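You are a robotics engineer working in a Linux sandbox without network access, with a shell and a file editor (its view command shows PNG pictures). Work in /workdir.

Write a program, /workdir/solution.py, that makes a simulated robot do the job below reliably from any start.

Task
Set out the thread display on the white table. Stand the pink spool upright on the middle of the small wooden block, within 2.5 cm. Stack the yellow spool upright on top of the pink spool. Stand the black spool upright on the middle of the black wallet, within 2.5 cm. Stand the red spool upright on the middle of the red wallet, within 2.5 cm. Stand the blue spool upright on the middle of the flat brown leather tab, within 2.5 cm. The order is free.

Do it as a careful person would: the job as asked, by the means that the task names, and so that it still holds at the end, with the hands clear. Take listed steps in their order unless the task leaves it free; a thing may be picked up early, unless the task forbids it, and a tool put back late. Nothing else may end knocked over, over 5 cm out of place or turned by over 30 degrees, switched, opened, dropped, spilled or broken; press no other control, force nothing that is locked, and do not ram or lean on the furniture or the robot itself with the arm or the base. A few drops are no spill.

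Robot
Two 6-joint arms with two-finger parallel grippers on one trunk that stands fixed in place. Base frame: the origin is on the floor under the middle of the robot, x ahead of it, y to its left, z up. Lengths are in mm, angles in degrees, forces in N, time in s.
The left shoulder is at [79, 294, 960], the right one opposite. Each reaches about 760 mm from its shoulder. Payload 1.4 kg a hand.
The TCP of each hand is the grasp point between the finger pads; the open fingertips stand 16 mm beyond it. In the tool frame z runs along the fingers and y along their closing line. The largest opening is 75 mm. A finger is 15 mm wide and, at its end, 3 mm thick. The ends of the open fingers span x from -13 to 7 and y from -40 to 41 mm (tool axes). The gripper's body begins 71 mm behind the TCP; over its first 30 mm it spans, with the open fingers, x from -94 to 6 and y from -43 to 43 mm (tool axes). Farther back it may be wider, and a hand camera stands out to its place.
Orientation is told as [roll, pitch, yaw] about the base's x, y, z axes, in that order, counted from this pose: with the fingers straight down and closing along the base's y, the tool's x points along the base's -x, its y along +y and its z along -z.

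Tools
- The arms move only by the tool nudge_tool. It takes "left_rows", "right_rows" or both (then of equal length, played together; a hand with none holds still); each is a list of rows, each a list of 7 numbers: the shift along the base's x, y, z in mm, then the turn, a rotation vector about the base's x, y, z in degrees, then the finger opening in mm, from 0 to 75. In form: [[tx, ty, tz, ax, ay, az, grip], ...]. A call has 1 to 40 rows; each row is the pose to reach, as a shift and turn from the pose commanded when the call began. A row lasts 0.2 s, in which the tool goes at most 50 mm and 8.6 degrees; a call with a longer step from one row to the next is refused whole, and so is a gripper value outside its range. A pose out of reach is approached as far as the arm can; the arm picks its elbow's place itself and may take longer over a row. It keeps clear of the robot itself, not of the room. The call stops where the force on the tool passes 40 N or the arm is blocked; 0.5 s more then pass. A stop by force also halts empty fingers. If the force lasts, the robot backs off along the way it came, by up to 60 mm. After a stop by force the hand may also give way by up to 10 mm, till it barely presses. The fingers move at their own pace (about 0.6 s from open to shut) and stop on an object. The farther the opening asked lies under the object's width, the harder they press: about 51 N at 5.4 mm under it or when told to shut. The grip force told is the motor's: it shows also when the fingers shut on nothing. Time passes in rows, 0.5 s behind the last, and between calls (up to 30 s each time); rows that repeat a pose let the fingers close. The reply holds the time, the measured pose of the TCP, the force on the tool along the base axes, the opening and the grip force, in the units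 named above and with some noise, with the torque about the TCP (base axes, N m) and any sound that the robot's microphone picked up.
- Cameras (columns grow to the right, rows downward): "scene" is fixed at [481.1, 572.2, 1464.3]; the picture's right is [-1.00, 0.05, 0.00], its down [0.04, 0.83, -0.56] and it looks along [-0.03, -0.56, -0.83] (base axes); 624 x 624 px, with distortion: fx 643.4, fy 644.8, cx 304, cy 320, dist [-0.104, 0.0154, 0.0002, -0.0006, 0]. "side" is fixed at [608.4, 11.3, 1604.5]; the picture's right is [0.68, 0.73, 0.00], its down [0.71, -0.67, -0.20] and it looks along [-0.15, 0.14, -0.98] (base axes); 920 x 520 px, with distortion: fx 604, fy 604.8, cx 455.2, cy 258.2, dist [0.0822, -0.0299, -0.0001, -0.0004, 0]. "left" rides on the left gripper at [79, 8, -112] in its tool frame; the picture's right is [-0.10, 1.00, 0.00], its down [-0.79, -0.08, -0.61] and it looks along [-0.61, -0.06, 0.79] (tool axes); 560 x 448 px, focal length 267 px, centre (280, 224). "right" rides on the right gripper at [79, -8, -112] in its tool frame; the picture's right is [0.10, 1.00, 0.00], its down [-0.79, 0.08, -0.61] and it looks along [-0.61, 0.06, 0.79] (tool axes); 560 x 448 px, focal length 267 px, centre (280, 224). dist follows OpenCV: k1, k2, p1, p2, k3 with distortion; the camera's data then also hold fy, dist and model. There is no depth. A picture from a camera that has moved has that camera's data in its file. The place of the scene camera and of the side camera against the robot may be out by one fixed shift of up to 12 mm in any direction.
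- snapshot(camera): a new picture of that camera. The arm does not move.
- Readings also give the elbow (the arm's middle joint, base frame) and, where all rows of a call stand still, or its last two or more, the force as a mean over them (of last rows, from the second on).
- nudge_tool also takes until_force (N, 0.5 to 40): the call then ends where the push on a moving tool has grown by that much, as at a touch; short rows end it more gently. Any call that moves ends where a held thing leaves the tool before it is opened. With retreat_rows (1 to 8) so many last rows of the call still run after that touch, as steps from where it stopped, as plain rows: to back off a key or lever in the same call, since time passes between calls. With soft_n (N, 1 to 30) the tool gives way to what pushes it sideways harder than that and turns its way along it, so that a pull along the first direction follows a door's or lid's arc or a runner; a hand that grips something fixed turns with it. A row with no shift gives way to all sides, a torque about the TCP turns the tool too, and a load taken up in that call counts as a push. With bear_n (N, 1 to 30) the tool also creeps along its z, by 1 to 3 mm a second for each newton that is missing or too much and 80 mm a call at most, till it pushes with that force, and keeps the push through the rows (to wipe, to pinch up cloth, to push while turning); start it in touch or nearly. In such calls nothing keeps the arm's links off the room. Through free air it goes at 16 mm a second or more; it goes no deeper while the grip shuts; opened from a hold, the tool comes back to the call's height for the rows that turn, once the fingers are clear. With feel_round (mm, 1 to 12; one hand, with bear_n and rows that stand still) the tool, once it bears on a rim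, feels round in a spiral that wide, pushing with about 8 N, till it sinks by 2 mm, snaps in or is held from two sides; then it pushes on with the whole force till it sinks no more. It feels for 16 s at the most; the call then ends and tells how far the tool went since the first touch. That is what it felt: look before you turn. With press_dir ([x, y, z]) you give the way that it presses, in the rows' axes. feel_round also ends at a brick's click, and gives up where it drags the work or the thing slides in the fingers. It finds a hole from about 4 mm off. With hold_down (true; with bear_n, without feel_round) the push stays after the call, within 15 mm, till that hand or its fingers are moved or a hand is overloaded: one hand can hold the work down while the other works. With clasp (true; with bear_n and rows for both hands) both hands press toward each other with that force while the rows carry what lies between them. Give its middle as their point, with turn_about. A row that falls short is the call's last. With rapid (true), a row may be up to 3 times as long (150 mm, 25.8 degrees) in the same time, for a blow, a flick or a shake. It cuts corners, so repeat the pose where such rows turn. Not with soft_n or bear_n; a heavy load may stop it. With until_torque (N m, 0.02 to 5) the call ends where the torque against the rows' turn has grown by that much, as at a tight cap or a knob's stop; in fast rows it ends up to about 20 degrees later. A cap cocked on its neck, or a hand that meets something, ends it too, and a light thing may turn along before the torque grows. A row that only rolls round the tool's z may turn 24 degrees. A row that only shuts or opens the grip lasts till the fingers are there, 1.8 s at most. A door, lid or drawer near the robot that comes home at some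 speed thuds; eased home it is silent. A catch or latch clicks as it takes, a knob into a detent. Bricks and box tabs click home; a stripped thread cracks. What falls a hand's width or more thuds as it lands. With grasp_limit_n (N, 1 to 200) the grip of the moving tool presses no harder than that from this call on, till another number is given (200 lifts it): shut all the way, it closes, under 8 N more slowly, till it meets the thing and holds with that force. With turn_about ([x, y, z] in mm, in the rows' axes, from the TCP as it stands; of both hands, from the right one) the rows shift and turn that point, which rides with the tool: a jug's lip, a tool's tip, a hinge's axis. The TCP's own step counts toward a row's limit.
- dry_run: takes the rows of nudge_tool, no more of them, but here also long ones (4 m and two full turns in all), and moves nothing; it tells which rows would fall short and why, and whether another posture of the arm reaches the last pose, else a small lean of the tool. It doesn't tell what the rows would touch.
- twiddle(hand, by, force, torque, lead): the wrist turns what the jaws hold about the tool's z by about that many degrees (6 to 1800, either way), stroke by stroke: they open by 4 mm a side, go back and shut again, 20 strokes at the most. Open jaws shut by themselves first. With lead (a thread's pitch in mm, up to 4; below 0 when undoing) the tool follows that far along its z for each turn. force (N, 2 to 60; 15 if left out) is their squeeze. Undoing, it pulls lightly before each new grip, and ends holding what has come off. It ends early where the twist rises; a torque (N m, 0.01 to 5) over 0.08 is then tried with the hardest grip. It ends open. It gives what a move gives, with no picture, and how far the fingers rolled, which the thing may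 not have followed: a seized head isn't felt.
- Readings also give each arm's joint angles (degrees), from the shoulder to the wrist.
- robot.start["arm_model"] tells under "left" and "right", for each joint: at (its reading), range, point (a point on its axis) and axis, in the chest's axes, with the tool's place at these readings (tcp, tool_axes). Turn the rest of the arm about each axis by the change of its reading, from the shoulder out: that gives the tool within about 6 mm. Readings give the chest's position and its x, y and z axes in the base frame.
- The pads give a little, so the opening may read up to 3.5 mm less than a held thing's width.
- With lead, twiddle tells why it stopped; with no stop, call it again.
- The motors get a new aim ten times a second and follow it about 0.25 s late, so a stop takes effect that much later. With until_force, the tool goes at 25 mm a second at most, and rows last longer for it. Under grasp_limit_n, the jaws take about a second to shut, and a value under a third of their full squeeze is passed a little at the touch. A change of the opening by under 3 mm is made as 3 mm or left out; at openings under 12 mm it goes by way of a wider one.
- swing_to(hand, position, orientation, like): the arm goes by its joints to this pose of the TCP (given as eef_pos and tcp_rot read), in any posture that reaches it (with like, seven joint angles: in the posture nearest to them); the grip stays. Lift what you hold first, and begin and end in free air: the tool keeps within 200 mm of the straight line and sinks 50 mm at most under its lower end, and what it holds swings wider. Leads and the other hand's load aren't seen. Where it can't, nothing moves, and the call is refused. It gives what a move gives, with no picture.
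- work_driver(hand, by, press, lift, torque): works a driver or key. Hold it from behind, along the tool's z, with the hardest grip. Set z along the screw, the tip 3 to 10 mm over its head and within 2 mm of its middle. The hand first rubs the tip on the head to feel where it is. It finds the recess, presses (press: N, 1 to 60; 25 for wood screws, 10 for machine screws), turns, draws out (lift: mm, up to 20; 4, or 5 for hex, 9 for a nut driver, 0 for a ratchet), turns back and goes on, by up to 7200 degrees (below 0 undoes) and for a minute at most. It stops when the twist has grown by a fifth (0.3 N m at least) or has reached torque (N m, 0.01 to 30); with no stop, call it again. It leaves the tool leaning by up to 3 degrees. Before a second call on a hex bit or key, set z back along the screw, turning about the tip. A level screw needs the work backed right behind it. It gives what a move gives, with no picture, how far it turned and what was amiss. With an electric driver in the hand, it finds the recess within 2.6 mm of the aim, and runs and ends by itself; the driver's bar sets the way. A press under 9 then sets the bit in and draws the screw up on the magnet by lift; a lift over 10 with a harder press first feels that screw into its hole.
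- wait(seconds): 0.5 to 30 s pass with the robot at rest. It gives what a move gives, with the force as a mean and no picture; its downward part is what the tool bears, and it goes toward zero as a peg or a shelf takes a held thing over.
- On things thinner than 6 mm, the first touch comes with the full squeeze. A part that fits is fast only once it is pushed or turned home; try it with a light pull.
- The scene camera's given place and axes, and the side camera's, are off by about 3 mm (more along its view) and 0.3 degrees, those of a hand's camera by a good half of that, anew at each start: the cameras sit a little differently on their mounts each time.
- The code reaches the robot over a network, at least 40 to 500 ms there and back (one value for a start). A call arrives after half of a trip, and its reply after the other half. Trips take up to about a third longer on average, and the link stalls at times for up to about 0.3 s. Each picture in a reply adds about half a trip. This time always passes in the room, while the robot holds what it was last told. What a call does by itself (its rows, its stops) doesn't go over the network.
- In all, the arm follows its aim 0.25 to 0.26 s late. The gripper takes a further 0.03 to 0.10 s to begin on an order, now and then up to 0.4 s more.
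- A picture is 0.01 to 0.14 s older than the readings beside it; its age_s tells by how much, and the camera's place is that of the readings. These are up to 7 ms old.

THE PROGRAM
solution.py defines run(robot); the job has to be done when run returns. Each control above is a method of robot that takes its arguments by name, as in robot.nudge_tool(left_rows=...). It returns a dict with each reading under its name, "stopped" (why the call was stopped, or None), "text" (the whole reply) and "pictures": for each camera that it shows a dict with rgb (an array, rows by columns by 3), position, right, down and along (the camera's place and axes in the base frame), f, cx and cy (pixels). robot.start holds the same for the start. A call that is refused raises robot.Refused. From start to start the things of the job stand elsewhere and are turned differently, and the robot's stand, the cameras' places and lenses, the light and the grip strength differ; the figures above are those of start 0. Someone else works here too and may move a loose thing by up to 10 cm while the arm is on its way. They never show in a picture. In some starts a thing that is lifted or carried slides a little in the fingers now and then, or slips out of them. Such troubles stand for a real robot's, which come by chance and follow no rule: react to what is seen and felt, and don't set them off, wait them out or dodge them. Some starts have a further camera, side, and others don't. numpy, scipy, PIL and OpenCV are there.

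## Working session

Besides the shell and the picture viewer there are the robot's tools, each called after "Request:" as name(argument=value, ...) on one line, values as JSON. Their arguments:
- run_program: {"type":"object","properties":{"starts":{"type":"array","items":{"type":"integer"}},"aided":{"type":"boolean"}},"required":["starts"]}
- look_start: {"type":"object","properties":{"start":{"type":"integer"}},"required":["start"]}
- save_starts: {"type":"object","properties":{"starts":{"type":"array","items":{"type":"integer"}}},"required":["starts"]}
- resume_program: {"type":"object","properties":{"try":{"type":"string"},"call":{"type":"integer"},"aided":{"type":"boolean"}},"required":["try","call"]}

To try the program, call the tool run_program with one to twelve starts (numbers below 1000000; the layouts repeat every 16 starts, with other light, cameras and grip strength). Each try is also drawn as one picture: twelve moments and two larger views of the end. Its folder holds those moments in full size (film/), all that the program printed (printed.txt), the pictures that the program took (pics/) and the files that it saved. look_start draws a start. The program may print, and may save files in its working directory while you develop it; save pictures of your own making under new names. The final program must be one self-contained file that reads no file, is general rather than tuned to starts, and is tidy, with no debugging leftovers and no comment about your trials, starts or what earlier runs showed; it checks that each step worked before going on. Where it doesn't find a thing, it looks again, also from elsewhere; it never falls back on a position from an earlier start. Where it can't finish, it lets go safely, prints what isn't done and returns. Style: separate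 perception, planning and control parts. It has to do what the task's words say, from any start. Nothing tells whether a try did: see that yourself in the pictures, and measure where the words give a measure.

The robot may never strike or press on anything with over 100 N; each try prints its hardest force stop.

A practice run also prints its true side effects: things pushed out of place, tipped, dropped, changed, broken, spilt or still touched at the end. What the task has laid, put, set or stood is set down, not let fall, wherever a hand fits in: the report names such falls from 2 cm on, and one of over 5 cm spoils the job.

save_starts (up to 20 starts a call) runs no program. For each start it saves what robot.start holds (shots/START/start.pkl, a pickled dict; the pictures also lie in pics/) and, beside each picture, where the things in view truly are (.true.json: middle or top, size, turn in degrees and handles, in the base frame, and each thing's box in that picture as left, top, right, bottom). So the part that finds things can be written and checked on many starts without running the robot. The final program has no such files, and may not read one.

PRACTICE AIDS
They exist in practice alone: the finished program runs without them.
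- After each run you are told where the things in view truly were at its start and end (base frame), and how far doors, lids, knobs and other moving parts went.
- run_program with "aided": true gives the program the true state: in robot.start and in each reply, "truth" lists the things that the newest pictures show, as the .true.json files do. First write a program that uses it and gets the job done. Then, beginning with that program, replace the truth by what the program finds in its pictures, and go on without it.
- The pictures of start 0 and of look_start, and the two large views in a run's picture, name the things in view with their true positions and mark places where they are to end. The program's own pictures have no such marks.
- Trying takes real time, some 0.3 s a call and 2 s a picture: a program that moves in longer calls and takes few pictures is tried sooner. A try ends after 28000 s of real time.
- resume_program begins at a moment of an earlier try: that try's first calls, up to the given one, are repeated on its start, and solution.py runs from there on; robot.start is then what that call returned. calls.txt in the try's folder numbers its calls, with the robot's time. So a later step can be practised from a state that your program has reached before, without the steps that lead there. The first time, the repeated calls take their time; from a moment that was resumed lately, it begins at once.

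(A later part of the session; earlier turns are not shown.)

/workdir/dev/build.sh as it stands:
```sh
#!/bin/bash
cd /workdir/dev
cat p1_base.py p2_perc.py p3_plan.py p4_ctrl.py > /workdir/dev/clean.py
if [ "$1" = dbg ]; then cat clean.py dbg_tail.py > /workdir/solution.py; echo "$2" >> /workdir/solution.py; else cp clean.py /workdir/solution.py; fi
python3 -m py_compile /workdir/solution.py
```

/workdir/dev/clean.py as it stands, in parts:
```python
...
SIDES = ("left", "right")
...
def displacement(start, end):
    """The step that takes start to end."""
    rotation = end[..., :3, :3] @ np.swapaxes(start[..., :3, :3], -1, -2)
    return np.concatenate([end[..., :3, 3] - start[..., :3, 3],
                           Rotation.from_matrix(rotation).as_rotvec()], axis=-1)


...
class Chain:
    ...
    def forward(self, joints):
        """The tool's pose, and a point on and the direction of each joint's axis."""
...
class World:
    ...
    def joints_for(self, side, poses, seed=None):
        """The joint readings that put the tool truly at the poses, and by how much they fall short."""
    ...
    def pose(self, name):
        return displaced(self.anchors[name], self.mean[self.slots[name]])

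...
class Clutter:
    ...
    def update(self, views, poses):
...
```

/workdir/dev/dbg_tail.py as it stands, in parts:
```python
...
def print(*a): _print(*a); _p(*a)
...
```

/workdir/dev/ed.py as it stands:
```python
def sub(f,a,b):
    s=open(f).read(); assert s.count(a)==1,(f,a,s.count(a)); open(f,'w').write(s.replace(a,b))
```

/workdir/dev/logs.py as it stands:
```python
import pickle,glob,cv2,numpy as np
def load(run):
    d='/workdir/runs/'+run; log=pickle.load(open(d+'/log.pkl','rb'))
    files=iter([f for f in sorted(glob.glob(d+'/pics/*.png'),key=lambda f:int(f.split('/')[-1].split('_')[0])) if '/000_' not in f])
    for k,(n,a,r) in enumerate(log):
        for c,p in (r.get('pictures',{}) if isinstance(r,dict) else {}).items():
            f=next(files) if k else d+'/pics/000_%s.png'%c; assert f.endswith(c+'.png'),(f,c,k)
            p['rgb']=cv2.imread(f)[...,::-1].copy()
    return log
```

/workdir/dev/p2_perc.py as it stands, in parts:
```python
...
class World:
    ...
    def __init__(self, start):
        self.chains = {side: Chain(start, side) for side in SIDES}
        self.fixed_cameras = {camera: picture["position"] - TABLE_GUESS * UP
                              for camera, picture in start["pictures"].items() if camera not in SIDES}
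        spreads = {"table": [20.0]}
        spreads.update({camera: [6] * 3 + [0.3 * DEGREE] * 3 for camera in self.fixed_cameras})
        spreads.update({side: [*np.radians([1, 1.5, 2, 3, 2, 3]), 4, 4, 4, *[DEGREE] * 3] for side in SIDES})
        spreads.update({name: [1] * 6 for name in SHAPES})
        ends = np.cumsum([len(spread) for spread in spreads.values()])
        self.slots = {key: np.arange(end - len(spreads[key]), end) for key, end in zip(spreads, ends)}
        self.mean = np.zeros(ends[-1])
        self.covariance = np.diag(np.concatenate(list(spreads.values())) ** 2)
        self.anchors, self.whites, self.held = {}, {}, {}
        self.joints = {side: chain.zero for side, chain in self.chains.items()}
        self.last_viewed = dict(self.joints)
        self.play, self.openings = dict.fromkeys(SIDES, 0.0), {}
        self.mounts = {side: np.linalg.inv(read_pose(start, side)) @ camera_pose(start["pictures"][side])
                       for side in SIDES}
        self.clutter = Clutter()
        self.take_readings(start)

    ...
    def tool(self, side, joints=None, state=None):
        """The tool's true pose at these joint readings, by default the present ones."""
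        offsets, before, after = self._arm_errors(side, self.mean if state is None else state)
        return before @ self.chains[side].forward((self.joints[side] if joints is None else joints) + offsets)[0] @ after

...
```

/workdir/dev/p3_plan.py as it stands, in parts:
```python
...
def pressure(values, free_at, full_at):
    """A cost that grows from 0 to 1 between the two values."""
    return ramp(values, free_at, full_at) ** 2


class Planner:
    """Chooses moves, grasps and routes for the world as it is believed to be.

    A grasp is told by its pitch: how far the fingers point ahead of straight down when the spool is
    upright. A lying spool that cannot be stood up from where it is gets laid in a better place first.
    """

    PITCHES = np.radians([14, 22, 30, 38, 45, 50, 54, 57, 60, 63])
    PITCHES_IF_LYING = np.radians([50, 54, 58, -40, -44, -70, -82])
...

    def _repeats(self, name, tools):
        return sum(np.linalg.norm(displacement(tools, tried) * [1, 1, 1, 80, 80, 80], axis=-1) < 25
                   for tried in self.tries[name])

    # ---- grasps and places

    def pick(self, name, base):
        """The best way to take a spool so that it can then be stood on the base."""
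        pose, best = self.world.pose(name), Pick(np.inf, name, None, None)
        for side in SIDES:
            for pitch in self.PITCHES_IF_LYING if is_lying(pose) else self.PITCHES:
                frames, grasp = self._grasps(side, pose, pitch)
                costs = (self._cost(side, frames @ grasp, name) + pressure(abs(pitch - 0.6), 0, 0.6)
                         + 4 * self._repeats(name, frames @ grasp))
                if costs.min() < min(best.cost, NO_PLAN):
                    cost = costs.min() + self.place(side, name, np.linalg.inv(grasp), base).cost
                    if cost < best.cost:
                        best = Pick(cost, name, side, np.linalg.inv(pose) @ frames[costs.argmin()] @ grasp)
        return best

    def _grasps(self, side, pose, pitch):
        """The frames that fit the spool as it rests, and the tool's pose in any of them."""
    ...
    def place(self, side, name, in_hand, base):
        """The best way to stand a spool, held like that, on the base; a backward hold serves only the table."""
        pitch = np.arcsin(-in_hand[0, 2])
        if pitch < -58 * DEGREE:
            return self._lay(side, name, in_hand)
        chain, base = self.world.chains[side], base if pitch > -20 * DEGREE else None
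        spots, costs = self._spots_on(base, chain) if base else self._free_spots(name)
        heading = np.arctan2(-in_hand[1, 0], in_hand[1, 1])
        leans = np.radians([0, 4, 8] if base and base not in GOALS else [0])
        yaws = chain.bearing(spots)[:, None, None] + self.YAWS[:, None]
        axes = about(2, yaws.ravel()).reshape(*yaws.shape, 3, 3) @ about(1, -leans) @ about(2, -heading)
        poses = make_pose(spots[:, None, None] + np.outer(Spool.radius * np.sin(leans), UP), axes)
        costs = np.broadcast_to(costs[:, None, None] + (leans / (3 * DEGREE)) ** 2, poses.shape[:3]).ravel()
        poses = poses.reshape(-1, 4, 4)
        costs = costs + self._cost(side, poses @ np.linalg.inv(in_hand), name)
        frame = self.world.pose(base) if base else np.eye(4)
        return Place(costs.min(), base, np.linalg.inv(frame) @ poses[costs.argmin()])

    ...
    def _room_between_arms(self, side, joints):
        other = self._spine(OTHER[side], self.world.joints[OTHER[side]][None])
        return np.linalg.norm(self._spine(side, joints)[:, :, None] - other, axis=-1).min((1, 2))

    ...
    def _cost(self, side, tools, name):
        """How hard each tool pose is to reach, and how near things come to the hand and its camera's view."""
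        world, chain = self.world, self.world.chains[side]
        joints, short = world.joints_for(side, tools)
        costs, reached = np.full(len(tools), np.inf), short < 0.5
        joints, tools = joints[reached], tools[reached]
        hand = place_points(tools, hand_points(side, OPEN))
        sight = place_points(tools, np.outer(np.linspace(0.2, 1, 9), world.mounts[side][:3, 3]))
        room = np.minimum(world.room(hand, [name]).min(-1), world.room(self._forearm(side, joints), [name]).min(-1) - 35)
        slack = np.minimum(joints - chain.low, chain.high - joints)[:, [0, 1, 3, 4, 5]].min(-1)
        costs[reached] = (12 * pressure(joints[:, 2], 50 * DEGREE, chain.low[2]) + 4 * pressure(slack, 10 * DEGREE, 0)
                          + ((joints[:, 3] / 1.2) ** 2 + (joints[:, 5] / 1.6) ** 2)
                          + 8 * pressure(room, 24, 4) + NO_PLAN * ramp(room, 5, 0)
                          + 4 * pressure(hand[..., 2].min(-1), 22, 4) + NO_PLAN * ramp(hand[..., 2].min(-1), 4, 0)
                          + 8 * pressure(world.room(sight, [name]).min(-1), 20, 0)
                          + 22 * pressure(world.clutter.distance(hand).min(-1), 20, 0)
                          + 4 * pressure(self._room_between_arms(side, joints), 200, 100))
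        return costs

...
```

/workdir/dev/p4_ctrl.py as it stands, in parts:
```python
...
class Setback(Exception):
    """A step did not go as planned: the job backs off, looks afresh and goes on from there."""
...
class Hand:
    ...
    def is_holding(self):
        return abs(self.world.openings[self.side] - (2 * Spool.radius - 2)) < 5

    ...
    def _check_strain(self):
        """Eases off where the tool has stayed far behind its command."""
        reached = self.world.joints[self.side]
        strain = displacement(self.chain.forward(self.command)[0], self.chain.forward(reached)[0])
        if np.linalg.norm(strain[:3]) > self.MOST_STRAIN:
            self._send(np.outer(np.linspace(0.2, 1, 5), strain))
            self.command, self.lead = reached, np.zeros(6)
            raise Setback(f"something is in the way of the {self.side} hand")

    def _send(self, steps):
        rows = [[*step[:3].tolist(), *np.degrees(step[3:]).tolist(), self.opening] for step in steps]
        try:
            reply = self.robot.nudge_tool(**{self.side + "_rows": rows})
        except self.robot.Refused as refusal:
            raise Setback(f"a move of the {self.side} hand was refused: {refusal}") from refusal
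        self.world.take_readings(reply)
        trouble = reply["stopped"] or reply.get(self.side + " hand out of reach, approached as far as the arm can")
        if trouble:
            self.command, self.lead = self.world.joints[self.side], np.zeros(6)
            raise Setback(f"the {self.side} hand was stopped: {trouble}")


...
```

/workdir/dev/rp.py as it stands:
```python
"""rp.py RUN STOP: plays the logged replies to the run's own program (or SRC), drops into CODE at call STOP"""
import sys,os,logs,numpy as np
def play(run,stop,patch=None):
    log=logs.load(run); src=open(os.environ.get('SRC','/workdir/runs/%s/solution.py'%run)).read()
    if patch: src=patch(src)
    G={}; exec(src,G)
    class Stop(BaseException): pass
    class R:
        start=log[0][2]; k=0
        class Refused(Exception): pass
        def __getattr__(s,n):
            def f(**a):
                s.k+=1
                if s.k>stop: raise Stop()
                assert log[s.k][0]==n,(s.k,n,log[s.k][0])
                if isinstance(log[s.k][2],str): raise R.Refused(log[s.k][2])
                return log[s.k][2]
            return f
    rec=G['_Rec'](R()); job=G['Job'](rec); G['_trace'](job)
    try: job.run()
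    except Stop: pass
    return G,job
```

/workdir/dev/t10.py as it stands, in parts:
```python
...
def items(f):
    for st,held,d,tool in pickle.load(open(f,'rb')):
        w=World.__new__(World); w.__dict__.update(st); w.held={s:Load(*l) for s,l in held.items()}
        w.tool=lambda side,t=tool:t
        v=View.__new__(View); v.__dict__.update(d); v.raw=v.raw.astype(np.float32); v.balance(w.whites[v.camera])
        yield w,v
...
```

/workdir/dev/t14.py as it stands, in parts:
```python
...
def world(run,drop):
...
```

```bash
cd /workdir/dev && export OMP_NUM_THREADS=1 && python3 - <<'E'
from ed import sub
sub('p3_plan.py','''on the base; a backward hold serves only the table."""''','''on the base; camera down, a hand serves only the table."""''')
sub('p3_plan.py','''    def _repeats(self, name, tools):
        return sum(np.linalg.norm(displacement(tools, tried) * [1, 1, 1, 80, 80, 80], axis=-1) < 25
                   for tried in self.tries[name])

''','')
sub('p3_plan.py','''+ 4 * self._repeats(name, frames @ grasp))''','''+ 4 * count_near(frames @ grasp, self.tries[name], 25, 80))''')
sub('p3_plan.py','''class Planner:''','''def count_near(tools, poses, reach, lever):
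    """How many of the poses lie within reach of each tool pose, counting a turn at that lever."""
    return sum(np.linalg.norm(displacement(tools, pose) * np.repeat([1, lever], 3), axis=-1) < reach for pose in poses)


class Planner:''')
sub('p3_plan.py','''                          + 4 * pressure(self._room_between_arms(side, joints), 200, 100))''','''                          + 4 * pressure(self._room_between_arms(side, joints), 200, 100)
                          + 15 * count_near(tools, world.stops[side], 100, 200))''')
sub('p2_perc.py','''        self.play, self.openings = dict.fromkeys(SIDES, 0.0), {}
''','''        self.play, self.openings, self.stops = dict.fromkeys(SIDES, 0.0), {}, {side: [] for side in SIDES}
''')
sub('p4_ctrl.py','''        reached = self.world.joints[self.side]
        strain = displacement(self.chain.forward(self.command)[0], self.chain.forward(reached)[0])
        if np.linalg.norm(strain[:3]) > self.MOST_STRAIN:
            self._send(np.outer(np.linspace(0.2, 1, 5), strain))
            self.command, self.lead = reached, np.zeros(6)
            raise Setback(f"something is in the way of the {self.side} hand")
''','''        reached = self.world.joints[self.side]
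        strain = displacement(self.chain.forward(self.command)[0], self.chain.forward(reached)[0])
        if np.linalg.norm(strain[:3]) > self.MOST_STRAIN:
            self._send(np.outer(np.linspace(0.2, 1, 5), strain))
            self._give_up(reached, "something is in its way")

    def _give_up(self, joints, why):
        self.command, self.lead = joints, np.zeros(6)
        self.world.stops[self.side].append(self.world.tool(self.side))
        raise Setback(f"the {self.side} hand was stopped: {why}")
''')
sub('p4_ctrl.py','''            self.command, self.lead = self.world.joints[self.side], np.zeros(6)
            raise Setback(f"the {self.side} hand was stopped: {trouble}")
''','''            self._give_up(self.world.joints[self.side], trouble)
''')
E
./build.sh dbg '_SLIP = 2; _DROP = True'; grep -o '"stopped": *"[^"]*"' -r /workdir/runs/*/calls.txt | sort | uniq -c | head; grep -h "Setback" /workdir/runs/01[4-8]*/printed.txt | sed 's/[0-9.]\+/N/g' | sort | uniq -c | sort -rn | head -30
```

```text
     25 Setback: the pink spool is not where it wasN
     22 Setback: the spool does not come downN
     20 Setback: test tipN
     11 Setback: something is in the way of the left handN
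      9 Setback: the blue spool is not where it wasN
      8 Setback: the left hand was stopped: test slipN
      5 Setback: the left hand was stopped: row N steps farther than a row can; nothing movedN
      3 Setback: the yellow spool is not where it wasN
      3 Setback: the pink spool has come down off the middleN
      3 Setback: the black spool has slid in the fingersN
      2 Setback: the right hand was stopped: test slipN
      2 Setback: the right hand was stopped: stopped in row N (right hand): the arm was blocked (hand on something outside); the commanded pose is now the measured oneN
      2 Setback: the red spool is not where it wasN
      2 Setback: the left hand was stopped: stopped in row N (left hand): the force on the tool passed its limit at N N (the readings are from after the stop); the commanded pose is now the measured oneN
      2 Setback: the black spool is not where it wasN
      2 Setback: the black spool has come down off the middleN
      1 Setback: the left hand was stopped: stopped in row N (left hand): the held thing left the tool; the commanded pose is now the measured oneN
      1 Setback: something is in the way of the right handN
```

```bash
cd /workdir/dev && grep -c "steps farther" /workdir/runs/01[4-8]*/printed.txt | grep -v ':0'; grep -c "does not come down" /workdir/runs/01[4-8]*/printed.txt | grep -v ':0'; grep -c "in the way" /workdir/runs/01[4-8]*/printed.txt | grep -v ':0'; f=$(grep -l "steps farther" /workdir/runs/01[4-8]*/trace.txt | head -1); grep -B8 -A3 "steps farther" $f | cut -c1-220 | head -50
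```

```text
/workdir/runs/017_start55/printed.txt:5
/workdir/runs/017_start56/printed.txt:22
/workdir/runs/018_start54/printed.txt:1
/workdir/runs/018_start58/printed.txt:1
/workdir/runs/018_start60/printed.txt:10
   [315] left tcp [481.6 -23.6  32.4] redw:90/68 leat:87/90
Setting the blue spool on the leather tab.
      load None [-0.3 -0.  -0.1] [ 0.  -0.1  0. ] width 28.6
   [318] left tcp [ 444.1 -133.6  140.9] woob:83/12 redw:93/43 blaw:92/28 leat:90/20 reds:97/99
      load None [-0.4 -0.2 -0.5] [-0.  -0.8 -0. ] width 28.4
   [323] left tcp [ 441.3 -135.5  133.2] woob:77/9 redw:93/38 blaw:92/25 leat:89/16 reds:96/99
      load None [0. 0. 0.] [ 0. -0. -0.] width 28.4
   [328] left tcp [390.  -5. 187.] woob:91/87 redw:94/85 blaw:96/71 leat:91/99 reds:96/99 blas:91/36 pins:88/99
Setback: the left hand was stopped: row 1 steps farther than a row can; nothing moved.
      load None [-0.1  0.1  0.1] [0.  0.1 0. ] width 28.4
   [338] survey missing ['blus'] new {}
Setting the blue spool on the leather tab.
      load None [ 0.3 -0.3 -0. ] [-0.   0.3 -0. ] width 28.4
   [340] left tcp [ 383.3 -124.5  394.5] woob:85/87 redw:94/99 blaw:96/77 leat:72/5 blas:96/99 yels:92/99 pins:69/99
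Setback: the left hand was stopped: row 1 steps farther than a row can; nothing moved.
      load None [0. 0. 0.] [-0. -0. -0.] width 28.4
   [352] survey missing ['blus'] new {}
Setting the blue spool on the leather tab.
      load None [0. 0. 0.] [-0. -0. -0.] width 28.4
   [354] left tcp [343.7  37.9  96.6] woob:95/42 leat:93/74 reds:95/99
Setback: the left hand was stopped: row 1 steps farther than a row can; nothing moved.
      load None [0. 0. 0.] [-0. -0. -0.] width 28.4
   [364] survey missing ['blus'] new {}
Setting the blue spool on the leather tab.
      load None [0. 0. 0.] [-0. -0. -0.] width 28.4
   [366] left tcp [343.9  37.9 101.8] woob:95/44 leat:93/79 reds:95/99
Setback: the left hand was stopped: row 1 steps farther than a row can; nothing moved.
      load None [0. 0. 0.] [-0. -0. -0.] width 28.4
   [376] survey missing ['blus'] new {}
Setting the blue spool on the table.
      load None [0. 0. 0.] [-0. -0. -0.] width 28.4
   [378] left tcp [345.1  36.   98.5] woob:95/43 leat:94/78 reds:95/99
Setback: the left hand was stopped: row 1 steps farther than a row can; nothing moved.
      load None [0. 0. 0.] [-0. -0. -0.] width 28.4
   [389] survey missing ['blus'] new {}
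Setting the blue spool on the table.
```

```bash
cd /workdir/dev && python3 - <<'E'
from ed import sub
sub('p4_ctrl.py','''        self.world.stops[self.side].append(self.world.tool(self.side))
''','''        if self.side not in self.world.held or self.is_holding():
            self.world.stops[self.side].append(self.world.tool(self.side))
''')
E
./build.sh dbg '_SLIP = 2; _DROP = True'
```

```text
(no output)
```

Request:
run_program(starts=[61,62,63,64,65], aided=true)

```text
start 61: the program ran to its end; ended at 388 s after 205 calls; force stops 0; side effects: spool tipped; picture: runs/019_start61/film.png
truly, at the start (base frame, mm): thread spool middle [476.0, 86.0, 678.0], turned 81.0 degrees; wooden riser block middle [600.0, 170.0, 695.0], turned -142.0 degrees; thread spool middle [473.0, -35.0, 678.0], turned 0.0 degrees; thread spool middle [611.0, 2.0, 678.0], turned 109.0 degrees; leather wallet middle [720.0, 10.0, 662.0], turned -180.0 degrees; thread spool middle [612.0, -116.0, 678.0], turned -32.0 degrees; leather wallet middle [720.0, -120.0, 662.0], turned -180.0 degrees; thread spool middle [474.0, -105.0, 678.0], turned 84.0 degrees; leather cuff tab middle [490.0, -200.0, 651.0], turned -180.0 degrees; loafer middle [505.0, -410.0, 692.0], turned -48.0 degrees; trainer middle [642.0, 415.0, 1023.0], turned -52.0 degrees; slipper middle [665.0, -310.0, 690.0], turned -40.0 degrees
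truly, at the end (base frame, mm): thread spool middle [605.0, 170.0, 768.0], turned 89.0 degrees; wooden riser block middle [600.0, 170.0, 695.0], turned -142.0 degrees; thread spool middle [604.0, 170.0, 824.0], turned 1.0 degrees; thread spool middle [717.0, 9.0, 701.0], turned 86.0 degrees; leather wallet middle [720.0, 10.0, 662.0], turned -180.0 degrees; thread spool middle [725.0, -122.0, 701.0], turned -33.0 degrees; leather wallet middle [720.0, -120.0, 662.0], turned -180.0 degrees; thread spool middle [489.0, -201.0, 681.0], turned 179.0 degrees; leather cuff tab middle [487.0, -201.0, 651.0], turned -178.0 degrees; loafer middle [505.0, -410.0, 692.0], turned -48.0 degrees; trainer middle [642.0, 415.0, 1023.0], turned -52.0 degrees; slipper middle [665.0, -310.0, 690.0], turned -40.0 degrees
Taking the red spool with the right hand.
Setting the red spool on the red wallet.
Taking the blue spool with the right hand.
Setting the blue spool on the leather tab.
Setback: the right hand was stopped: test slip.
Taking the pink spool with the left hand.
Setting the pink spool on the wooden block.
Taking the yellow spool with the left hand.
Setting the yellow spool on the pink spool.
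Setback: the left hand was stopped: test slip.
Taking the yellow spool with the left hand.
Setting the yellow spool on the pink spool.
Taking the black spool with the left hand.
Setting the black spool on the black wallet.
Taking the blue spool with the right hand.
Setting the blue spool on the table.
Taking the blue spool with the right hand.
Setting the blue spool on the leather tab.
All five spools stand in their places.
cpu 70 calls 206

start 62: the program ran to its end; ended at 491 s after 249 calls; force stops 0; side effects: spool tipped; picture: runs/019_start62/film.png
truly, at the start (base frame, mm): thread spool middle [431.0, 101.0, 678.0], turned -86.0 degrees; wooden riser block middle [550.0, 220.0, 695.0], turned -142.0 degrees; thread spool middle [410.0, 20.0, 678.0], turned 179.0 degrees; thread spool middle [502.0, 38.0, 678.0], turned 145.0 degrees; leather wallet middle [670.0, 60.0, 662.0], turned 180.0 degrees; thread spool middle [503.0, -51.0, 678.0], turned -117.0 degrees; leather wallet middle [670.0, -70.0, 662.0], turned 180.0 degrees; thread spool middle [420.0, -87.0, 678.0], turned -148.0 degrees; leather cuff tab middle [403.0, -165.0, 651.0], turned 72.0 degrees; trainer middle [592.0, 465.0, 1023.0], turned -52.0 degrees; loafer middle [455.0, -360.0, 692.0], turned -48.0 degrees; slipper middle [615.0, -260.0, 690.0], turned -40.0 degrees
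truly, at the end (base frame, mm): thread spool middle [558.0, 220.0, 768.0], turned -57.0 degrees; wooden riser block middle [550.0, 220.0, 695.0], turned -142.0 degrees; thread spool middle [556.0, 222.0, 824.0], turned 157.0 degrees; thread spool middle [673.0, 59.0, 701.0], turned 146.0 degrees; leather wallet middle [670.0, 60.0, 662.0], turned 180.0 degrees; thread spool middle [676.0, -71.0, 701.0], turned -161.0 degrees; leather wallet middle [670.0, -70.0, 662.0], turned 180.0 degrees; thread spool middle [408.0, -164.0, 681.0], turned 160.0 degrees; leather cuff tab middle [403.0, -165.0, 651.0], turned 72.0 degrees; loafer middle [455.0, -360.0, 692.0], turned -48.0 degrees; trainer middle [592.0, 465.0, 1023.0], turned -52.0 degrees; slipper middle [615.0, -260.0, 690.0], turned -40.0 degrees
Taking the red spool with the right hand.
Setting the red spool on the red wallet.
Taking the black spool with the left hand.
Setting the black spool on the black wallet.
Taking the blue spool with the left hand.
Setting the blue spool on the leather tab.
Setback: the left hand was stopped: test slip.
Taking the pink spool with the left hand.
Setting the pink spool on the wooden block.
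Taking the yellow spool with the left hand.
Setting the yellow spool on the pink spool.
Setback: the left hand was stopped: test slip.
Taking the yellow spool with the left hand.
Setting the yellow spool on the table.
Taking the yellow spool with the left hand.
Setting the yellow spool on the pink spool.
Taking the blue spool with the left hand.
Setting the blue spool on the table.
Taking the blue spool with the right hand.
Setting the blue spool on the leather tab.
All five spools stand in their places.
cpu 72 calls 250

start 63: the program ran to its end; ended at 300 s after 191 calls; force stops 0; side effects: none; picture: runs/019_start63/film.png
truly, at the start (base frame, mm): thread spool middle [429.0, 152.0, 678.0], turned -30.0 degrees; wooden riser block middle [550.0, 220.0, 695.0], turned -142.0 degrees; thread spool middle [430.0, 25.0, 678.0], turned 0.0 degrees; thread spool middle [538.0, 87.0, 678.0], turned -75.0 degrees; leather wallet middle [724.0, 90.0, 662.0], turned -30.0 degrees; thread spool middle [498.0, -36.0, 678.0], turned -156.0 degrees; leather wallet middle [670.0, -70.0, 662.0], turned 180.0 degrees; thread spool middle [430.0, -74.0, 678.0], turned -29.0 degrees; leather cuff tab middle [440.0, -150.0, 651.0], turned 180.0 degrees; trainer middle [592.0, 465.0, 1023.0], turned -52.0 degrees; loafer middle [455.0, -360.0, 692.0], turned -48.0 degrees; slipper middle [615.0, -260.0, 690.0], turned -40.0 degrees
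truly, at the end (base frame, mm): thread spool middle [554.0, 219.0, 768.0], turned -16.0 degrees; wooden riser block middle [550.0, 220.0, 695.0], turned -142.0 degrees; thread spool middle [555.0, 219.0, 824.0], turned -27.0 degrees; thread spool middle [727.0, 91.0, 701.0], turned -125.0 degrees; leather wallet middle [724.0, 90.0, 662.0], turned -30.0 degrees; thread spool middle [677.0, -69.0, 701.0], turned 173.0 degrees; leather wallet middle [670.0, -70.0, 662.0], turned 180.0 degrees; thread spool middle [441.0, -153.0, 681.0], turned -17.0 degrees; leather cuff tab middle [440.0, -150.0, 651.0], turned 180.0 degrees; loafer middle [455.0, -360.0, 692.0], turned -48.0 degrees; trainer middle [592.0, 465.0, 1023.0], turned -52.0 degrees; slipper middle [615.0, -260.0, 690.0], turned -40.0 degrees
Taking the red spool with the right hand.
Setting the red spool on the red wallet.
Setback: the right hand was stopped: test slip.
Taking the red spool with the right hand.
Setting the red spool on the red wallet.
Taking the black spool with the left hand.
Setting the black spool on the black wallet.
Taking the blue spool with the left hand.
Setting the blue spool on the leather tab.
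Taking the pink spool with the left hand.
Setting the pink spool on the wooden block.
Taking the yellow spool with the left hand.
Setback: the yellow spool is not where it was.
Taking the yellow spool with the left hand.
Setting the yellow spool on the pink spool.
Setback: the left hand was stopped: test slip.
Taking the yellow spool with the left hand.
Setting the yellow spool on the pink spool.
All five spools stand in their places.
cpu 57 calls 192

start 64: the program ran to its end; ended at 307 s after 193 calls; force stops 0; side effects: none; picture: runs/019_start64/film.png
truly, at the start (base frame, mm): thread spool middle [470.0, 180.0, 678.0], turned 46.0 degrees; wooden riser block middle [600.0, 270.0, 695.0], turned -142.0 degrees; thread spool middle [463.0, 67.0, 678.0], turned -171.0 degrees; thread spool middle [574.0, 120.0, 678.0], turned -83.0 degrees; leather wallet middle [726.0, 112.0, 662.0], turned -85.0 degrees; thread spool middle [557.0, -13.0, 678.0], turned -39.0 degrees; leather wallet middle [720.0, -20.0, 662.0], turned 180.0 degrees; thread spool middle [470.0, -20.0, 678.0], turned 180.0 degrees; leather cuff tab middle [490.0, -100.0, 651.0], turned 180.0 degrees; trainer middle [642.0, 515.0, 1023.0], turned -52.0 degrees
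truly, at the end (base frame, mm): thread spool middle [602.0, 269.0, 768.0], turned 42.0 degrees; wooden riser block middle [600.0, 270.0, 695.0], turned -142.0 degrees; thread spool middle [603.0, 269.0, 824.0], turned -153.0 degrees; thread spool middle [723.0, 111.0, 701.0], turned -93.0 degrees; leather wallet middle [726.0, 112.0, 662.0], turned -85.0 degrees; thread spool middle [721.0, -25.0, 701.0], turned -7.0 degrees; leather wallet middle [720.0, -20.0, 662.0], turned 180.0 degrees; thread spool middle [492.0, -102.0, 681.0], turned -178.0 degrees; leather cuff tab middle [490.0, -100.0, 651.0], turned 180.0 degrees; loafer middle [505.0, -310.0, 692.0], turned -48.0 degrees; trainer middle [642.0, 515.0, 1023.0], turned -52.0 degrees; slipper middle [665.0, -210.0, 690.0], turned -40.0 degrees
Taking the red spool with the right hand.
Setting the red spool on the red wallet.
Setback: the right hand was stopped: test slip.
Taking the red spool with the right hand.
Setting the red spool on the red wallet.
Taking the black spool with the left hand.
Setting the black spool on the black wallet.
Taking the blue spool with the left hand.
Setting the blue spool on the leather tab.
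Taking the pink spool with the left hand.
Setting the pink spool on the wooden block.
Taking the yellow spool with the left hand.
Setting the yellow spool on the pink spool.
Setback: the left hand was stopped: test slip.
Taking the yellow spool with the left hand.
Setting the yellow spool on the pink spool.
All five spools stand in their places.
cpu 50 calls 194

start 65: the program ran to its end; ended at 358 s after 188 calls; force stops 0; side effects: none; picture: runs/019_start65/film.png
truly, at the start (base frame, mm): thread spool middle [420.0, 194.0, 678.0], turned -50.0 degrees; wooden riser block middle [550.0, 270.0, 695.0], turned -142.0 degrees; thread spool middle [420.0, 60.0, 678.0], turned 180.0 degrees; thread spool middle [519.0, 90.0, 678.0], turned -122.0 degrees; leather wallet middle [670.0, 110.0, 662.0], turned 180.0 degrees; thread spool middle [534.0, -28.0, 678.0], turned -8.0 degrees; leather wallet middle [670.0, -20.0, 662.0], turned 180.0 degrees; thread spool middle [420.0, -20.0, 678.0], turned 180.0 degrees; leather cuff tab middle [407.0, -102.0, 651.0], turned 45.0 degrees; trainer middle [592.0, 515.0, 1023.0], turned -52.0 degrees; loafer middle [455.0, -310.0, 692.0], turned -48.0 degrees
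truly, at the end (base frame, mm): thread spool middle [557.0, 270.0, 768.0], turned -37.0 degrees; wooden riser block middle [550.0, 270.0, 695.0], turned -142.0 degrees; thread spool middle [559.0, 270.0, 824.0], turned -150.0 degrees; thread spool middle [672.0, 110.0, 701.0], turned -117.0 degrees; leather wallet middle [670.0, 110.0, 662.0], turned 180.0 degrees; thread spool middle [676.0, -21.0, 701.0], turned -20.0 degrees; leather wallet middle [670.0, -20.0, 662.0], turned 180.0 degrees; thread spool middle [409.0, -104.0, 681.0], turned 179.0 degrees; leather cuff tab middle [407.0, -102.0, 651.0], turned 45.0 degrees; loafer middle [455.0, -310.0, 692.0], turned -48.0 degrees; trainer middle [592.0, 515.0, 1023.0], turned -52.0 degrees; slipper middle [615.0, -210.0, 690.0], turned -40.0 degrees
Taking the red spool with the right hand.
Setting the red spool on the red wallet.
Setback: the right hand was stopped: test slip.
Taking the red spool with the right hand.
Setting the red spool on the red wallet.
Taking the black spool with the left hand.
Setting the black spool on the black wallet.
Setback: the left hand was stopped: test slip.
Taking the black spool with the left hand.
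Setting the black spool on the black wallet.
Taking the blue spool with the left hand.
Setting the blue spool on the leather tab.
Taking the pink spool with the left hand.
Setting the pink spool on the wooden block.
Taking the yellow spool with the left hand.
Setting the yellow spool on the pink spool.
All five spools stand in their places.
cpu 53 calls 189
```

```bash
cd /workdir/dev && ./build.sh dbg '_TIP = 2'; grep -h -A1 "PICK\|HOOK" /workdir/runs/019_start6[12]/trace.txt | grep -v '^--' | cut -c1-150
```

```text
PICK cost 1.1 pitch 57 yaw 18 table -1.1
Taking the red spool with the right hand.
PICK cost 0.2 pitch 30 yaw 49 table 3.0
Taking the blue spool with the right hand.
HOOK let go of blue spool 11 20
Setback: the right hand was stopped: test slip.
PICK cost 0.2 pitch 38 yaw -19 table 1.3
Taking the pink spool with the left hand.
PICK cost 0.1 pitch 38 yaw -39 table 1.3
Taking the yellow spool with the left hand.
HOOK let go of yellow spool 1 23
Setback: the left hand was stopped: test slip.
PICK cost 0.1 pitch 38 yaw -15 table 1.3
Taking the yellow spool with the left hand.
PICK cost 10.0 pitch 63 yaw 11 table 1.0
Taking the black spool with the left hand.
PICK cost 20.7 pitch 50 yaw -33 table 0.3
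Taking the blue spool with the right hand.
PICK cost 0.2 pitch 30 yaw 30 table 0.1
Taking the blue spool with the right hand.
PICK cost 0.3 pitch 45 yaw 55 table -1.2
Taking the red spool with the right hand.
PICK cost 0.5 pitch 45 yaw -6 table 2.8
Taking the black spool with the left hand.
PICK cost 0.1 pitch 38 yaw -55 table 3.3
Taking the blue spool with the left hand.
HOOK let go of blue spool 8 13
Setback: the left hand was stopped: test slip.
PICK cost 0.2 pitch 30 yaw -36 table 1.8
Taking the pink spool with the left hand.
PICK cost 0.1 pitch 30 yaw -39 table 1.9
Taking the yellow spool with the left hand.
HOOK let go of yellow spool 8 24
Setback: the left hand was stopped: test slip.
PICK cost 13.6 pitch 50 yaw -70 table 1.5
Taking the yellow spool with the left hand.
PICK cost 0.1 pitch 38 yaw -38 table 1.3
Taking the yellow spool with the left hand.
PICK cost 25.6 pitch 50 yaw 4 table 0.6
Taking the blue spool with the left hand.
PICK cost 0.3 pitch 38 yaw 39 table -0.3
Taking the blue spool with the right hand.
```

Request:
run_program(starts=[54,60,66,67], aided=true)

```text
start 54: the program ran to its end; ended at 369 s after 225 calls; force stops 0; side effects: spool tipped; picture: runs/020_start54/film.png
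truly, at the start (base frame, mm): thread spool middle [430.0, 113.0, 678.0], turned -64.0 degrees; wooden riser block middle [550.0, 220.0, 695.0], turned -142.0 degrees; thread spool middle [420.0, 10.0, 678.0], turned 180.0 degrees; thread spool middle [541.0, 62.0, 678.0], turned 143.0 degrees; leather wallet middle [705.0, 97.0, 662.0], turned 82.0 degrees; thread spool middle [522.0, -70.0, 678.0], turned 133.0 degrees; leather wallet middle [670.0, -70.0, 662.0], turned -180.0 degrees; thread spool middle [420.0, -70.0, 678.0], turned 180.0 degrees; leather cuff tab middle [440.0, -150.0, 651.0], turned -180.0 degrees; trainer middle [592.0, 465.0, 1023.0], turned -52.0 degrees
truly, at the end (base frame, mm): thread spool middle [551.0, 220.0, 768.0], turned -111.0 degrees; wooden riser block middle [550.0, 220.0, 695.0], turned -142.0 degrees; thread spool middle [553.0, 222.0, 824.0], turned -158.0 degrees; thread spool middle [701.0, 99.0, 701.0], turned 101.0 degrees; leather wallet middle [705.0, 97.0, 662.0], turned 82.0 degrees; thread spool middle [679.0, -69.0, 701.0], turned 111.0 degrees; leather wallet middle [670.0, -70.0, 662.0], turned -180.0 degrees; thread spool middle [441.0, -152.0, 681.0], turned 176.0 degrees; leather cuff tab middle [440.0, -150.0, 651.0], turned -180.0 degrees; loafer middle [455.0, -360.0, 692.0], turned -48.0 degrees; trainer middle [592.0, 465.0, 1023.0], turned -52.0 degrees; slipper middle [615.0, -260.0, 690.0], turned -40.0 degrees
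Taking the red spool with the right hand.
Setting the red spool on the red wallet.
Taking the black spool with the left hand.
Setback: test tip.
Taking the black spool with the left hand.
Setting the black spool on the black wallet.
Taking the blue spool with the left hand.
Setting the blue spool on the leather tab.
Taking the pink spool with the left hand.
Setback: test tip.
Taking the pink spool with the right hand.
Setting the pink spool on the table.
Taking the pink spool with the left hand.
Setting the pink spool on the wooden block.
Taking the yellow spool with the left hand.
Setting the yellow spool on the pink spool.
All five spools stand in their places.
cpu 76 calls 226

start 60: the program ran to its end; ended at 451 s after 226 calls; force stops 0; side effects: none; picture: runs/020_start60/film.png
truly, at the start (base frame, mm): thread spool middle [432.0, 77.0, 678.0], turned 78.0 degrees; wooden riser block middle [550.0, 170.0, 695.0], turned -142.0 degrees; thread spool middle [425.0, -16.0, 678.0], turned -10.0 degrees; thread spool middle [558.0, 3.0, 678.0], turned -179.0 degrees; leather wallet middle [670.0, 10.0, 662.0], turned 180.0 degrees; thread spool middle [530.0, -117.0, 678.0], turned -39.0 degrees; leather wallet middle [670.0, -120.0, 662.0], turned 180.0 degrees; thread spool middle [430.0, -140.0, 678.0], turned 23.0 degrees; leather cuff tab middle [409.0, -203.0, 651.0], turned -116.0 degrees; trainer middle [592.0, 415.0, 1023.0], turned -52.0 degrees; loafer middle [455.0, -410.0, 692.0], turned -48.0 degrees
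truly, at the end (base frame, mm): thread spool middle [553.0, 170.0, 768.0], turned 95.0 degrees; wooden riser block middle [550.0, 170.0, 695.0], turned -142.0 degrees; thread spool middle [554.0, 172.0, 824.0], turned -70.0 degrees; thread spool middle [676.0, 10.0, 701.0], turned 179.0 degrees; leather wallet middle [670.0, 10.0, 662.0], turned 180.0 degrees; thread spool middle [671.0, -123.0, 701.0], turned -54.0 degrees; leather wallet middle [670.0, -120.0, 662.0], turned 180.0 degrees; thread spool middle [412.0, -205.0, 681.0], turned -31.0 degrees; leather cuff tab middle [409.0, -203.0, 651.0], turned -116.0 degrees; loafer middle [455.0, -410.0, 692.0], turned -48.0 degrees; trainer middle [592.0, 415.0, 1023.0], turned -52.0 degrees; slipper middle [615.0, -310.0, 690.0], turned -40.0 degrees
Taking the red spool with the right hand.
Setting the red spool on the red wallet.
Taking the black spool with the left hand.
Setting the black spool on the black wallet.
Taking the blue spool with the right hand.
Setback: test tip.
Taking the blue spool with the right hand.
Setting the blue spool on the leather tab.
Taking the pink spool with the left hand.
Setting the pink spool on the wooden block.
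Taking the yellow spool with the left hand.
Setback: test tip.
Taking the yellow spool with the right hand.
Setting the yellow spool on the table.
Taking the yellow spool with the left hand.
Setting the yellow spool on the pink spool.
All five spools stand in their places.
cpu 75 calls 227

start 66: the program ran to its end; ended at 461 s after 243 calls; force stops 0; side effects: spool tipped; spool tipped; picture: runs/020_start66/film.png
truly, at the start (base frame, mm): thread spool middle [428.0, 125.0, 678.0], turned 152.0 degrees; wooden riser block middle [550.0, 220.0, 695.0], turned -142.0 degrees; thread spool middle [412.0, 28.0, 678.0], turned 22.0 degrees; thread spool middle [566.0, 49.0, 678.0], turned -82.0 degrees; leather wallet middle [704.0, 54.0, 662.0], turned -28.0 degrees; thread spool middle [541.0, -84.0, 678.0], turned 65.0 degrees; leather wallet middle [670.0, -70.0, 662.0], turned 180.0 degrees; thread spool middle [424.0, -75.0, 678.0], turned 40.0 degrees; leather cuff tab middle [440.0, -150.0, 651.0], turned 180.0 degrees; trainer middle [592.0, 465.0, 1023.0], turned -52.0 degrees; loafer middle [455.0, -360.0, 692.0], turned -48.0 degrees
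truly, at the end (base frame, mm): thread spool middle [555.0, 220.0, 768.0], turned 167.0 degrees; wooden riser block middle [550.0, 220.0, 695.0], turned -142.0 degrees; thread spool middle [555.0, 221.0, 824.0], turned 59.0 degrees; thread spool middle [707.0, 52.0, 701.0], turned 24.0 degrees; leather wallet middle [704.0, 54.0, 662.0], turned -28.0 degrees; thread spool middle [666.0, -72.0, 701.0], turned 102.0 degrees; leather wallet middle [670.0, -70.0, 662.0], turned 180.0 degrees; thread spool middle [444.0, -151.0, 681.0], turned 158.0 degrees; leather cuff tab middle [440.0, -150.0, 651.0], turned -180.0 degrees; loafer middle [455.0, -360.0, 692.0], turned -48.0 degrees; trainer middle [592.0, 465.0, 1023.0], turned -52.0 degrees; slipper middle [615.0, -260.0, 690.0], turned -40.0 degrees
Taking the red spool with the right hand.
Setting the red spool on the red wallet.
Taking the black spool with the left hand.
Setback: test tip.
Taking the blue spool with the left hand.
Setback: test tip.
Taking the pink spool with the left hand.
Setting the pink spool on the wooden block.
Taking the yellow spool with the left hand.
Setting the yellow spool on the pink spool.
Taking the blue spool with the right hand.
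Setting the blue spool on the leather tab.
Taking the black spool with the left hand.
Setting the black spool on the table.
Taking the black spool with the left hand.
Setting the black spool on the black wallet.
All five spools stand in their places.
cpu 83 calls 244

start 67: the program ran to its end; ended at 338 s after 199 calls; force stops 0; side effects: spool tipped; picture: runs/020_start67/film.png
truly, at the start (base frame, mm): thread spool middle [421.0, 114.0, 678.0], turned -19.0 degrees; wooden riser block middle [550.0, 220.0, 695.0], turned -142.0 degrees; thread spool middle [413.0, 30.0, 678.0], turned 24.0 degrees; thread spool middle [501.0, 74.0, 678.0], turned 27.0 degrees; leather wallet middle [676.0, 54.0, 662.0], turned 169.0 degrees; thread spool middle [510.0, -69.0, 678.0], turned -68.0 degrees; leather wallet middle [670.0, -70.0, 662.0], turned 180.0 degrees; thread spool middle [420.0, -70.0, 678.0], turned 180.0 degrees; leather cuff tab middle [440.0, -150.0, 651.0], turned 180.0 degrees; loafer middle [455.0, -360.0, 692.0], turned -48.0 degrees; trainer middle [592.0, 465.0, 1023.0], turned -52.0 degrees; slipper middle [615.0, -260.0, 690.0], turned -40.0 degrees
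truly, at the end (base frame, mm): thread spool middle [558.0, 220.0, 768.0], turned -3.0 degrees; wooden riser block middle [550.0, 220.0, 695.0], turned -142.0 degrees; thread spool middle [560.0, 224.0, 824.0], turned 55.0 degrees; thread spool middle [590.0, 52.0, 664.0], turned -14.0 degrees; leather wallet middle [676.0, 54.0, 662.0], turned 169.0 degrees; thread spool middle [675.0, -71.0, 701.0], turned -127.0 degrees; leather wallet middle [670.0, -70.0, 662.0], turned 180.0 degrees; thread spool middle [439.0, -150.0, 681.0], turned 145.0 degrees; leather cuff tab middle [440.0, -150.0, 651.0], turned 180.0 degrees; loafer middle [455.0, -360.0, 692.0], turned -48.0 degrees; trainer middle [592.0, 465.0, 1023.0], turned -52.0 degrees; slipper middle [615.0, -260.0, 690.0], turned -40.0 degrees
Taking the red spool with the right hand.
Setback: test tip.
Taking the black spool with the left hand.
Setback: test tip.
solution.py:967: RuntimeWarning: overflow encountered in multiply
  self.gaps[..., layer] = np.minimum(CELL * cv2.distanceTransform(1 - blocked, cv2.DIST_L2, 5), 1000)
Taking the blue spool with the left hand.
Setting the blue spool on the leather tab.
Taking the pink spool with the left hand.
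Setting the pink spool on the wooden block.
Taking the yellow spool with the left hand.
Setting the yellow spool on the pink spool.
Taking the red spool with the left hand.
Setting the red spool on the table.
Taking the red spool with the right hand.
Setting the red spool on the red wallet.
Not done: the black spool does not stand on the black wallet.
cpu 73 calls 200
```

```bash
cd /workdir/dev && export OMP_NUM_THREADS=1 && tail -5 /workdir/runs/020_start67/trace.txt | cut -c1-250; grep -n "survey" /workdir/runs/020_start67/trace.txt | cut -c1-200; cat > /tmp/d.py <<'E'
import rp,numpy as np,pickle
G,job=rp.play('020_start67',10**4); globals().update({k:v for k,v in G.items() if k!='print' and not k.startswith('__')})
w,P=job.world,job.planner; n='black spool'; pose=w.pose(n); print(pose)
for side in SIDES:
    for pitch in P.PITCHES_IF_LYING:
        fr,g=P._grasps(side,pose,pitch); c=P._cost(side,fr@g,n); j,sh=w.joints_for(side,fr@g)
        print(side,round(np.degrees(pitch)),c,sh,np.degrees(j[sh.argmin()]),P.place(side,n,np.linalg.inv(g),'black wallet').cost)
E
PYTHONPATH=. python3 /tmp/d.py 2>&1 | tail -20
```

```text
   [194] right tcp [660.9 -73.1 112.4] redw:92/40 blaw:91/93 reds:94/65
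   [199] survey missing [] new {}
Not done: the black spool does not stand on the black wallet.
END {'woob': [537.0, 217.0, 0.0], 'redw': [658.0, -74.0, 0.0], 'blaw': [664.0, 50.0, 0.0], 'leat': [427.0, -155.0, -0.0], 'blas': [583.0, 76.0, 14.0], 'blus': [427.0, -155.0, 4.0], 'pins': [544.0, 218.0, 92.0], 'yels': [546.0, 222.0, 148.0], 'reds': 
cpu 73 calls 200
1:   [0] survey missing [] new {'woob': [544.0, 213.0, -0.0, 0], 'redw': [665.0, -78.0, 0.0, 0], 'blaw': [672.0, 47.0, 0.0, 0], 'leat': [435.0, -158.0, -0.0, 0], 'reds': [505.0, -77.0, 0.0, 0], 'blas'
2:   [6] survey missing [] new {}
14:   [29] survey missing [] new {'reds': [469.0, -48.0, 15.0, 2]}
15:   [34] survey missing [] new {}
27:   [55] survey missing [] new {'blas': [587.0, 75.0, 15.0, 2]}
28:   [60] survey missing [] new {}
48:   [87] survey missing [] new {}
70:   [114] survey missing [] new {}
90:   [140] survey missing [] new {}
113:   [172] survey missing [] new {}
133:   [199] survey missing [] new {}
Traceback (most recent call last):
  File "/tmp/d.py", line 1, in <module>
    import rp,numpy as np,pickle
  File "/workdir/dev/rp.py", line 2, in <module>
    import sys,os,logs,numpy as np
  File "/workdir/dev/logs.py", line 1, in <module>
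    import pickle,glob,cv2,numpy as np
ModuleNotFoundError: No module named 'cv2'
```

```bash
cd /workdir/dev && export OMP_NUM_THREADS=1 && cp /tmp/d.py d.py && python3 d.py 2>&1 | tail -18
```

```text
[[ -0.   -1.   -0.2 583.2]
 [ -0.    0.2  -1.   75.8]
 [  1.   -0.   -0.   14. ]
 [  0.    0.    0.    1. ]]
left 50 [inf inf] [332.2 285.2] [ 11.  111.9  27.   88.   52.3  85.1] 0.026600016924935126
left 54 [inf inf] [342.3 281.1] [ 11.8 110.2  27.   88.   56.3  86.2] 0.059689676045043286
left 58 [inf inf] [352.5 277.6] [ 12.7 108.6  27.   88.   60.3  87.3] 0.08939784929065589
left -40 [inf inf] [355.3 259.3] [ 14.8 105.   27.   85.   41.6 -90. ] 9.670149385676474
left -44 [inf inf] [358.3 244.3] [ 15.8 103.4  27.   82.1  45.7 -88.6] 10.308413599539488
left -70 [inf inf] [305.8 296.5] [ 24.5 103.2  27.   88.   72.  -80. ] 22.610474941283535
left -82 [inf inf] [289.7 313. ] [ 25.6 104.2  27.   88.  100.1 100.5] 23.197287113820668
right 50 [inf inf] [ 55.6 414.4] [ 22.4  85.6  53.5  11.9  59.4 118. ] 3.5178389837474855
right 54 [inf inf] [ 52.5 418.4] [ 23.   85.5  50.6  17.7  62.6 118. ] 2.0570236185755952
right 58 [inf inf] [ 50.4 422.8] [ 23.7  86.   46.7  23.7  65.9 118. ] 0.37698730707698824
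right -40 [71. inf] [  0.  434.5] [ 27.   80.9  53.6   4.4  55.2 -36.3] 9.807751715258851
right -44 [71.4  inf] [  0.  437.9] [ 27.8  82.5  47.6  12.   58.2 -37.7] 10.44841696220163
right -70 [inf inf] [410.1 423.7] [ 34.  109.   27.   88.   77.8 -40.3] 22.8237658025618
right -82 [inf inf] [442.4 378.4] [ 31.2 110.9  27.   88.   89.9 118. ] 26.242962908298686
```

```bash
cd /workdir/runs && grep -H "not where" */printed.txt | sed 's/\/printed.txt:Setback: the//; s/ is not where.*//' | sort | uniq -c | awk '{printf "%s×%s:%s ", $1,$2,$3}'; echo; ls 020_start67; ls | wc -l; cd /workdir/dev; cat > d.py <<'E'
import logs,glob,os,numpy as np,pickle
for d in sorted(glob.glob('/workdir/runs/0*')):
    f=d+'/log.pkl'
    if not os.path.exists(f): continue
    try: log=pickle.load(open(f,'rb'))
    except Exception as e: continue
    first={};last={}
    for k,a,r in log:
        if isinstance(r,dict):
            for t in r.get('truth',[]) or []:
                key=(t.get('name'),t.get('colour') or t.get('color') or t.get('id'))
                if 'spool' in key[0]: continue
                p=np.array(t.get('middle') or t.get('top'))
                first.setdefault(key[0],[]); last.setdefault(key[0],[])
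                if not any(np.linalg.norm(p-q)<15 for q in first[key[0]]): first[key[0]].append(p)
    o={k:[x.round().tolist() for x in v] for k,v in first.items() if len(v)>(2 if 'wallet' in k else 1)}
    if o: print(d[-12:],o)
E
python3 d.py | cut -c1-260
```

```text
1×006_start0:blue 3×006_start0:red 1×006_start0:red 1×006_start1:black 1×006_start13:black 1×006_start13:red 2×006_start2:red 1×006_start2/printed.txt::raise 1×006_start2/printed.txt:<run_path>.Setback::the 3×007_start0:red 7×007_start2:red 1×007_start6:red 1×007_start8:leather 1×014_start0:yellow 1×014_start10:blue 1×014_start11:pink 5×014_start2:pink 1×014_start29:black 1×015_start33:black 1×015_start36:yellow 1×016_start49:blue 1×016_start50:blue 19×017_start54:pink 6×017_start55:blue 1×018_start56:yellow 1×018_start58:red 1×018_start59:red 1×019_start63:yellow 
calls.txt
film
film.png
log.pkl
pics
printed.txt
solution.py
trace.txt
71Traceback (most recent call last):
  File "/workdir/dev/d.py", line 8, in <module>
    for k,a,r in log:
        ^^^^^
ValueError: too many values to unpack (expected 3)
```

```bash
cd /workdir/dev; sed -i 's/    for k,a,r in log:/    for e in log:\n        r=e[2] if len(e)>2 else None/' d.py; python3 d.py | cut -c1-260; grep -h "survey" /workdir/runs/01[4-9]*/trace.txt /workdir/runs/02*/trace.txt | grep -v "\[0\]" | grep -c "'redw'\|'blaw'\|'leat'\|'woob'"
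```

```text
5Traceback (most recent call last):
  File "/workdir/dev/d.py", line 9, in <module>
    r=e[2] if len(e)>2 else None
      ~^^^
KeyError: 2
```

```bash
cd /workdir/dev; sed -i 's/r=e\[2\] if len(e)>2 else None/r=e if isinstance(e,dict) else e[2]/' d.py; python3 d.py | cut -c1-260; grep "survey" /workdir/runs/01[4-9]*/trace.txt /workdir/runs/02*/trace.txt | grep -v "\[0\]" | grep "'redw'\|'blaw'\|'leat'\|'woob'" | cut -c1-200
```

```text
/workdir/runs/014_start2/trace.txt:   [37] survey missing [] new {'redw': [675.0, -72.0, -0.0, 0]}
/workdir/runs/015_start37/trace.txt:   [85] survey missing [] new {'blaw': [682.0, 51.0, -0.0, 0]}
/workdir/runs/017_start57/trace.txt:   [77] survey missing [] new {'blaw': [673.0, 18.0, -0.0, 0]}
/workdir/runs/018_start54/trace.txt:   [83] survey missing [] new {'blaw': [707.0, 92.0, -0.0, 0]}
/workdir/runs/018_start60/trace.txt:   [247] survey missing ['yels'] new {'woob': [559.0, 164.0, -0.0, 0], 'pins': [694.0, 196.0, 15.0, 2]}Traceback (most recent call last):
  File "/workdir/dev/d.py", line 16, in <module>
    if not any(np.linalg.norm(p-q)<15 for q in first[key[0]]): first[key[0]].append(p)
           ~~~^^^^^^^^^^^^^^^^^^^^^^^^^^^^^^^^^^^^^^^^^^^^^^^
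  File "/workdir/dev/d.py", line 16, in <genexpr>
    if not any(np.linalg.norm(p-q)<15 for q in first[key[0]]): first[key[0]].append(p)
                              ~^~
TypeError: unsupported operand type(s) for -: 'NoneType' and 'NoneType'
```

```bash
cd /workdir/dev; sed -i "s/if 'spool' in key\[0\]: continue/if 'spool' in key[0] or not (t.get('middle') or t.get('top')): continue/" d.py; python3 d.py | cut -c1-260
```

```text
(no output)
```

```bash
cd /workdir/dev; cat > d.py <<'E'
import glob,os,numpy as np,pickle
n=0
for d in sorted(glob.glob('/workdir/runs/0*')):
    f=d+'/log.pkl'
    if not os.path.exists(f): continue
    log=pickle.load(open(f,'rb')); seen={}
    for e in log:
        r=e if isinstance(e,dict) else e[2]
        if isinstance(r,dict):
            for t in r.get('truth',[]) or []:
                p=t.get('middle') or t.get('top')
                if 'spool' in t['name'] or not p: continue
                n+=1; l=seen.setdefault(t['name'],[])
                if not any(np.linalg.norm(np.array(p)-q)<15 for q in l): l.append(np.array(p))
    o={k:[x.round().tolist() for x in v] for k,v in seen.items() if len(v)>(2 if 'wallet' in k else 1)}
    if o: print(d[-12:],o)
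print(n); print(str(log[0][2]['truth'][0])[:400])
E
python3 d.py | cut -c1-400
```

```text
0
{'name': 'thread spool', 'centre': [421.0, 114.0, 678.0], 'size': [30.0, 29.0, 56.0], 'yaw': -19.0, 'tilt': 0, 'foot_top_z': [650.0, 706.0]}
```

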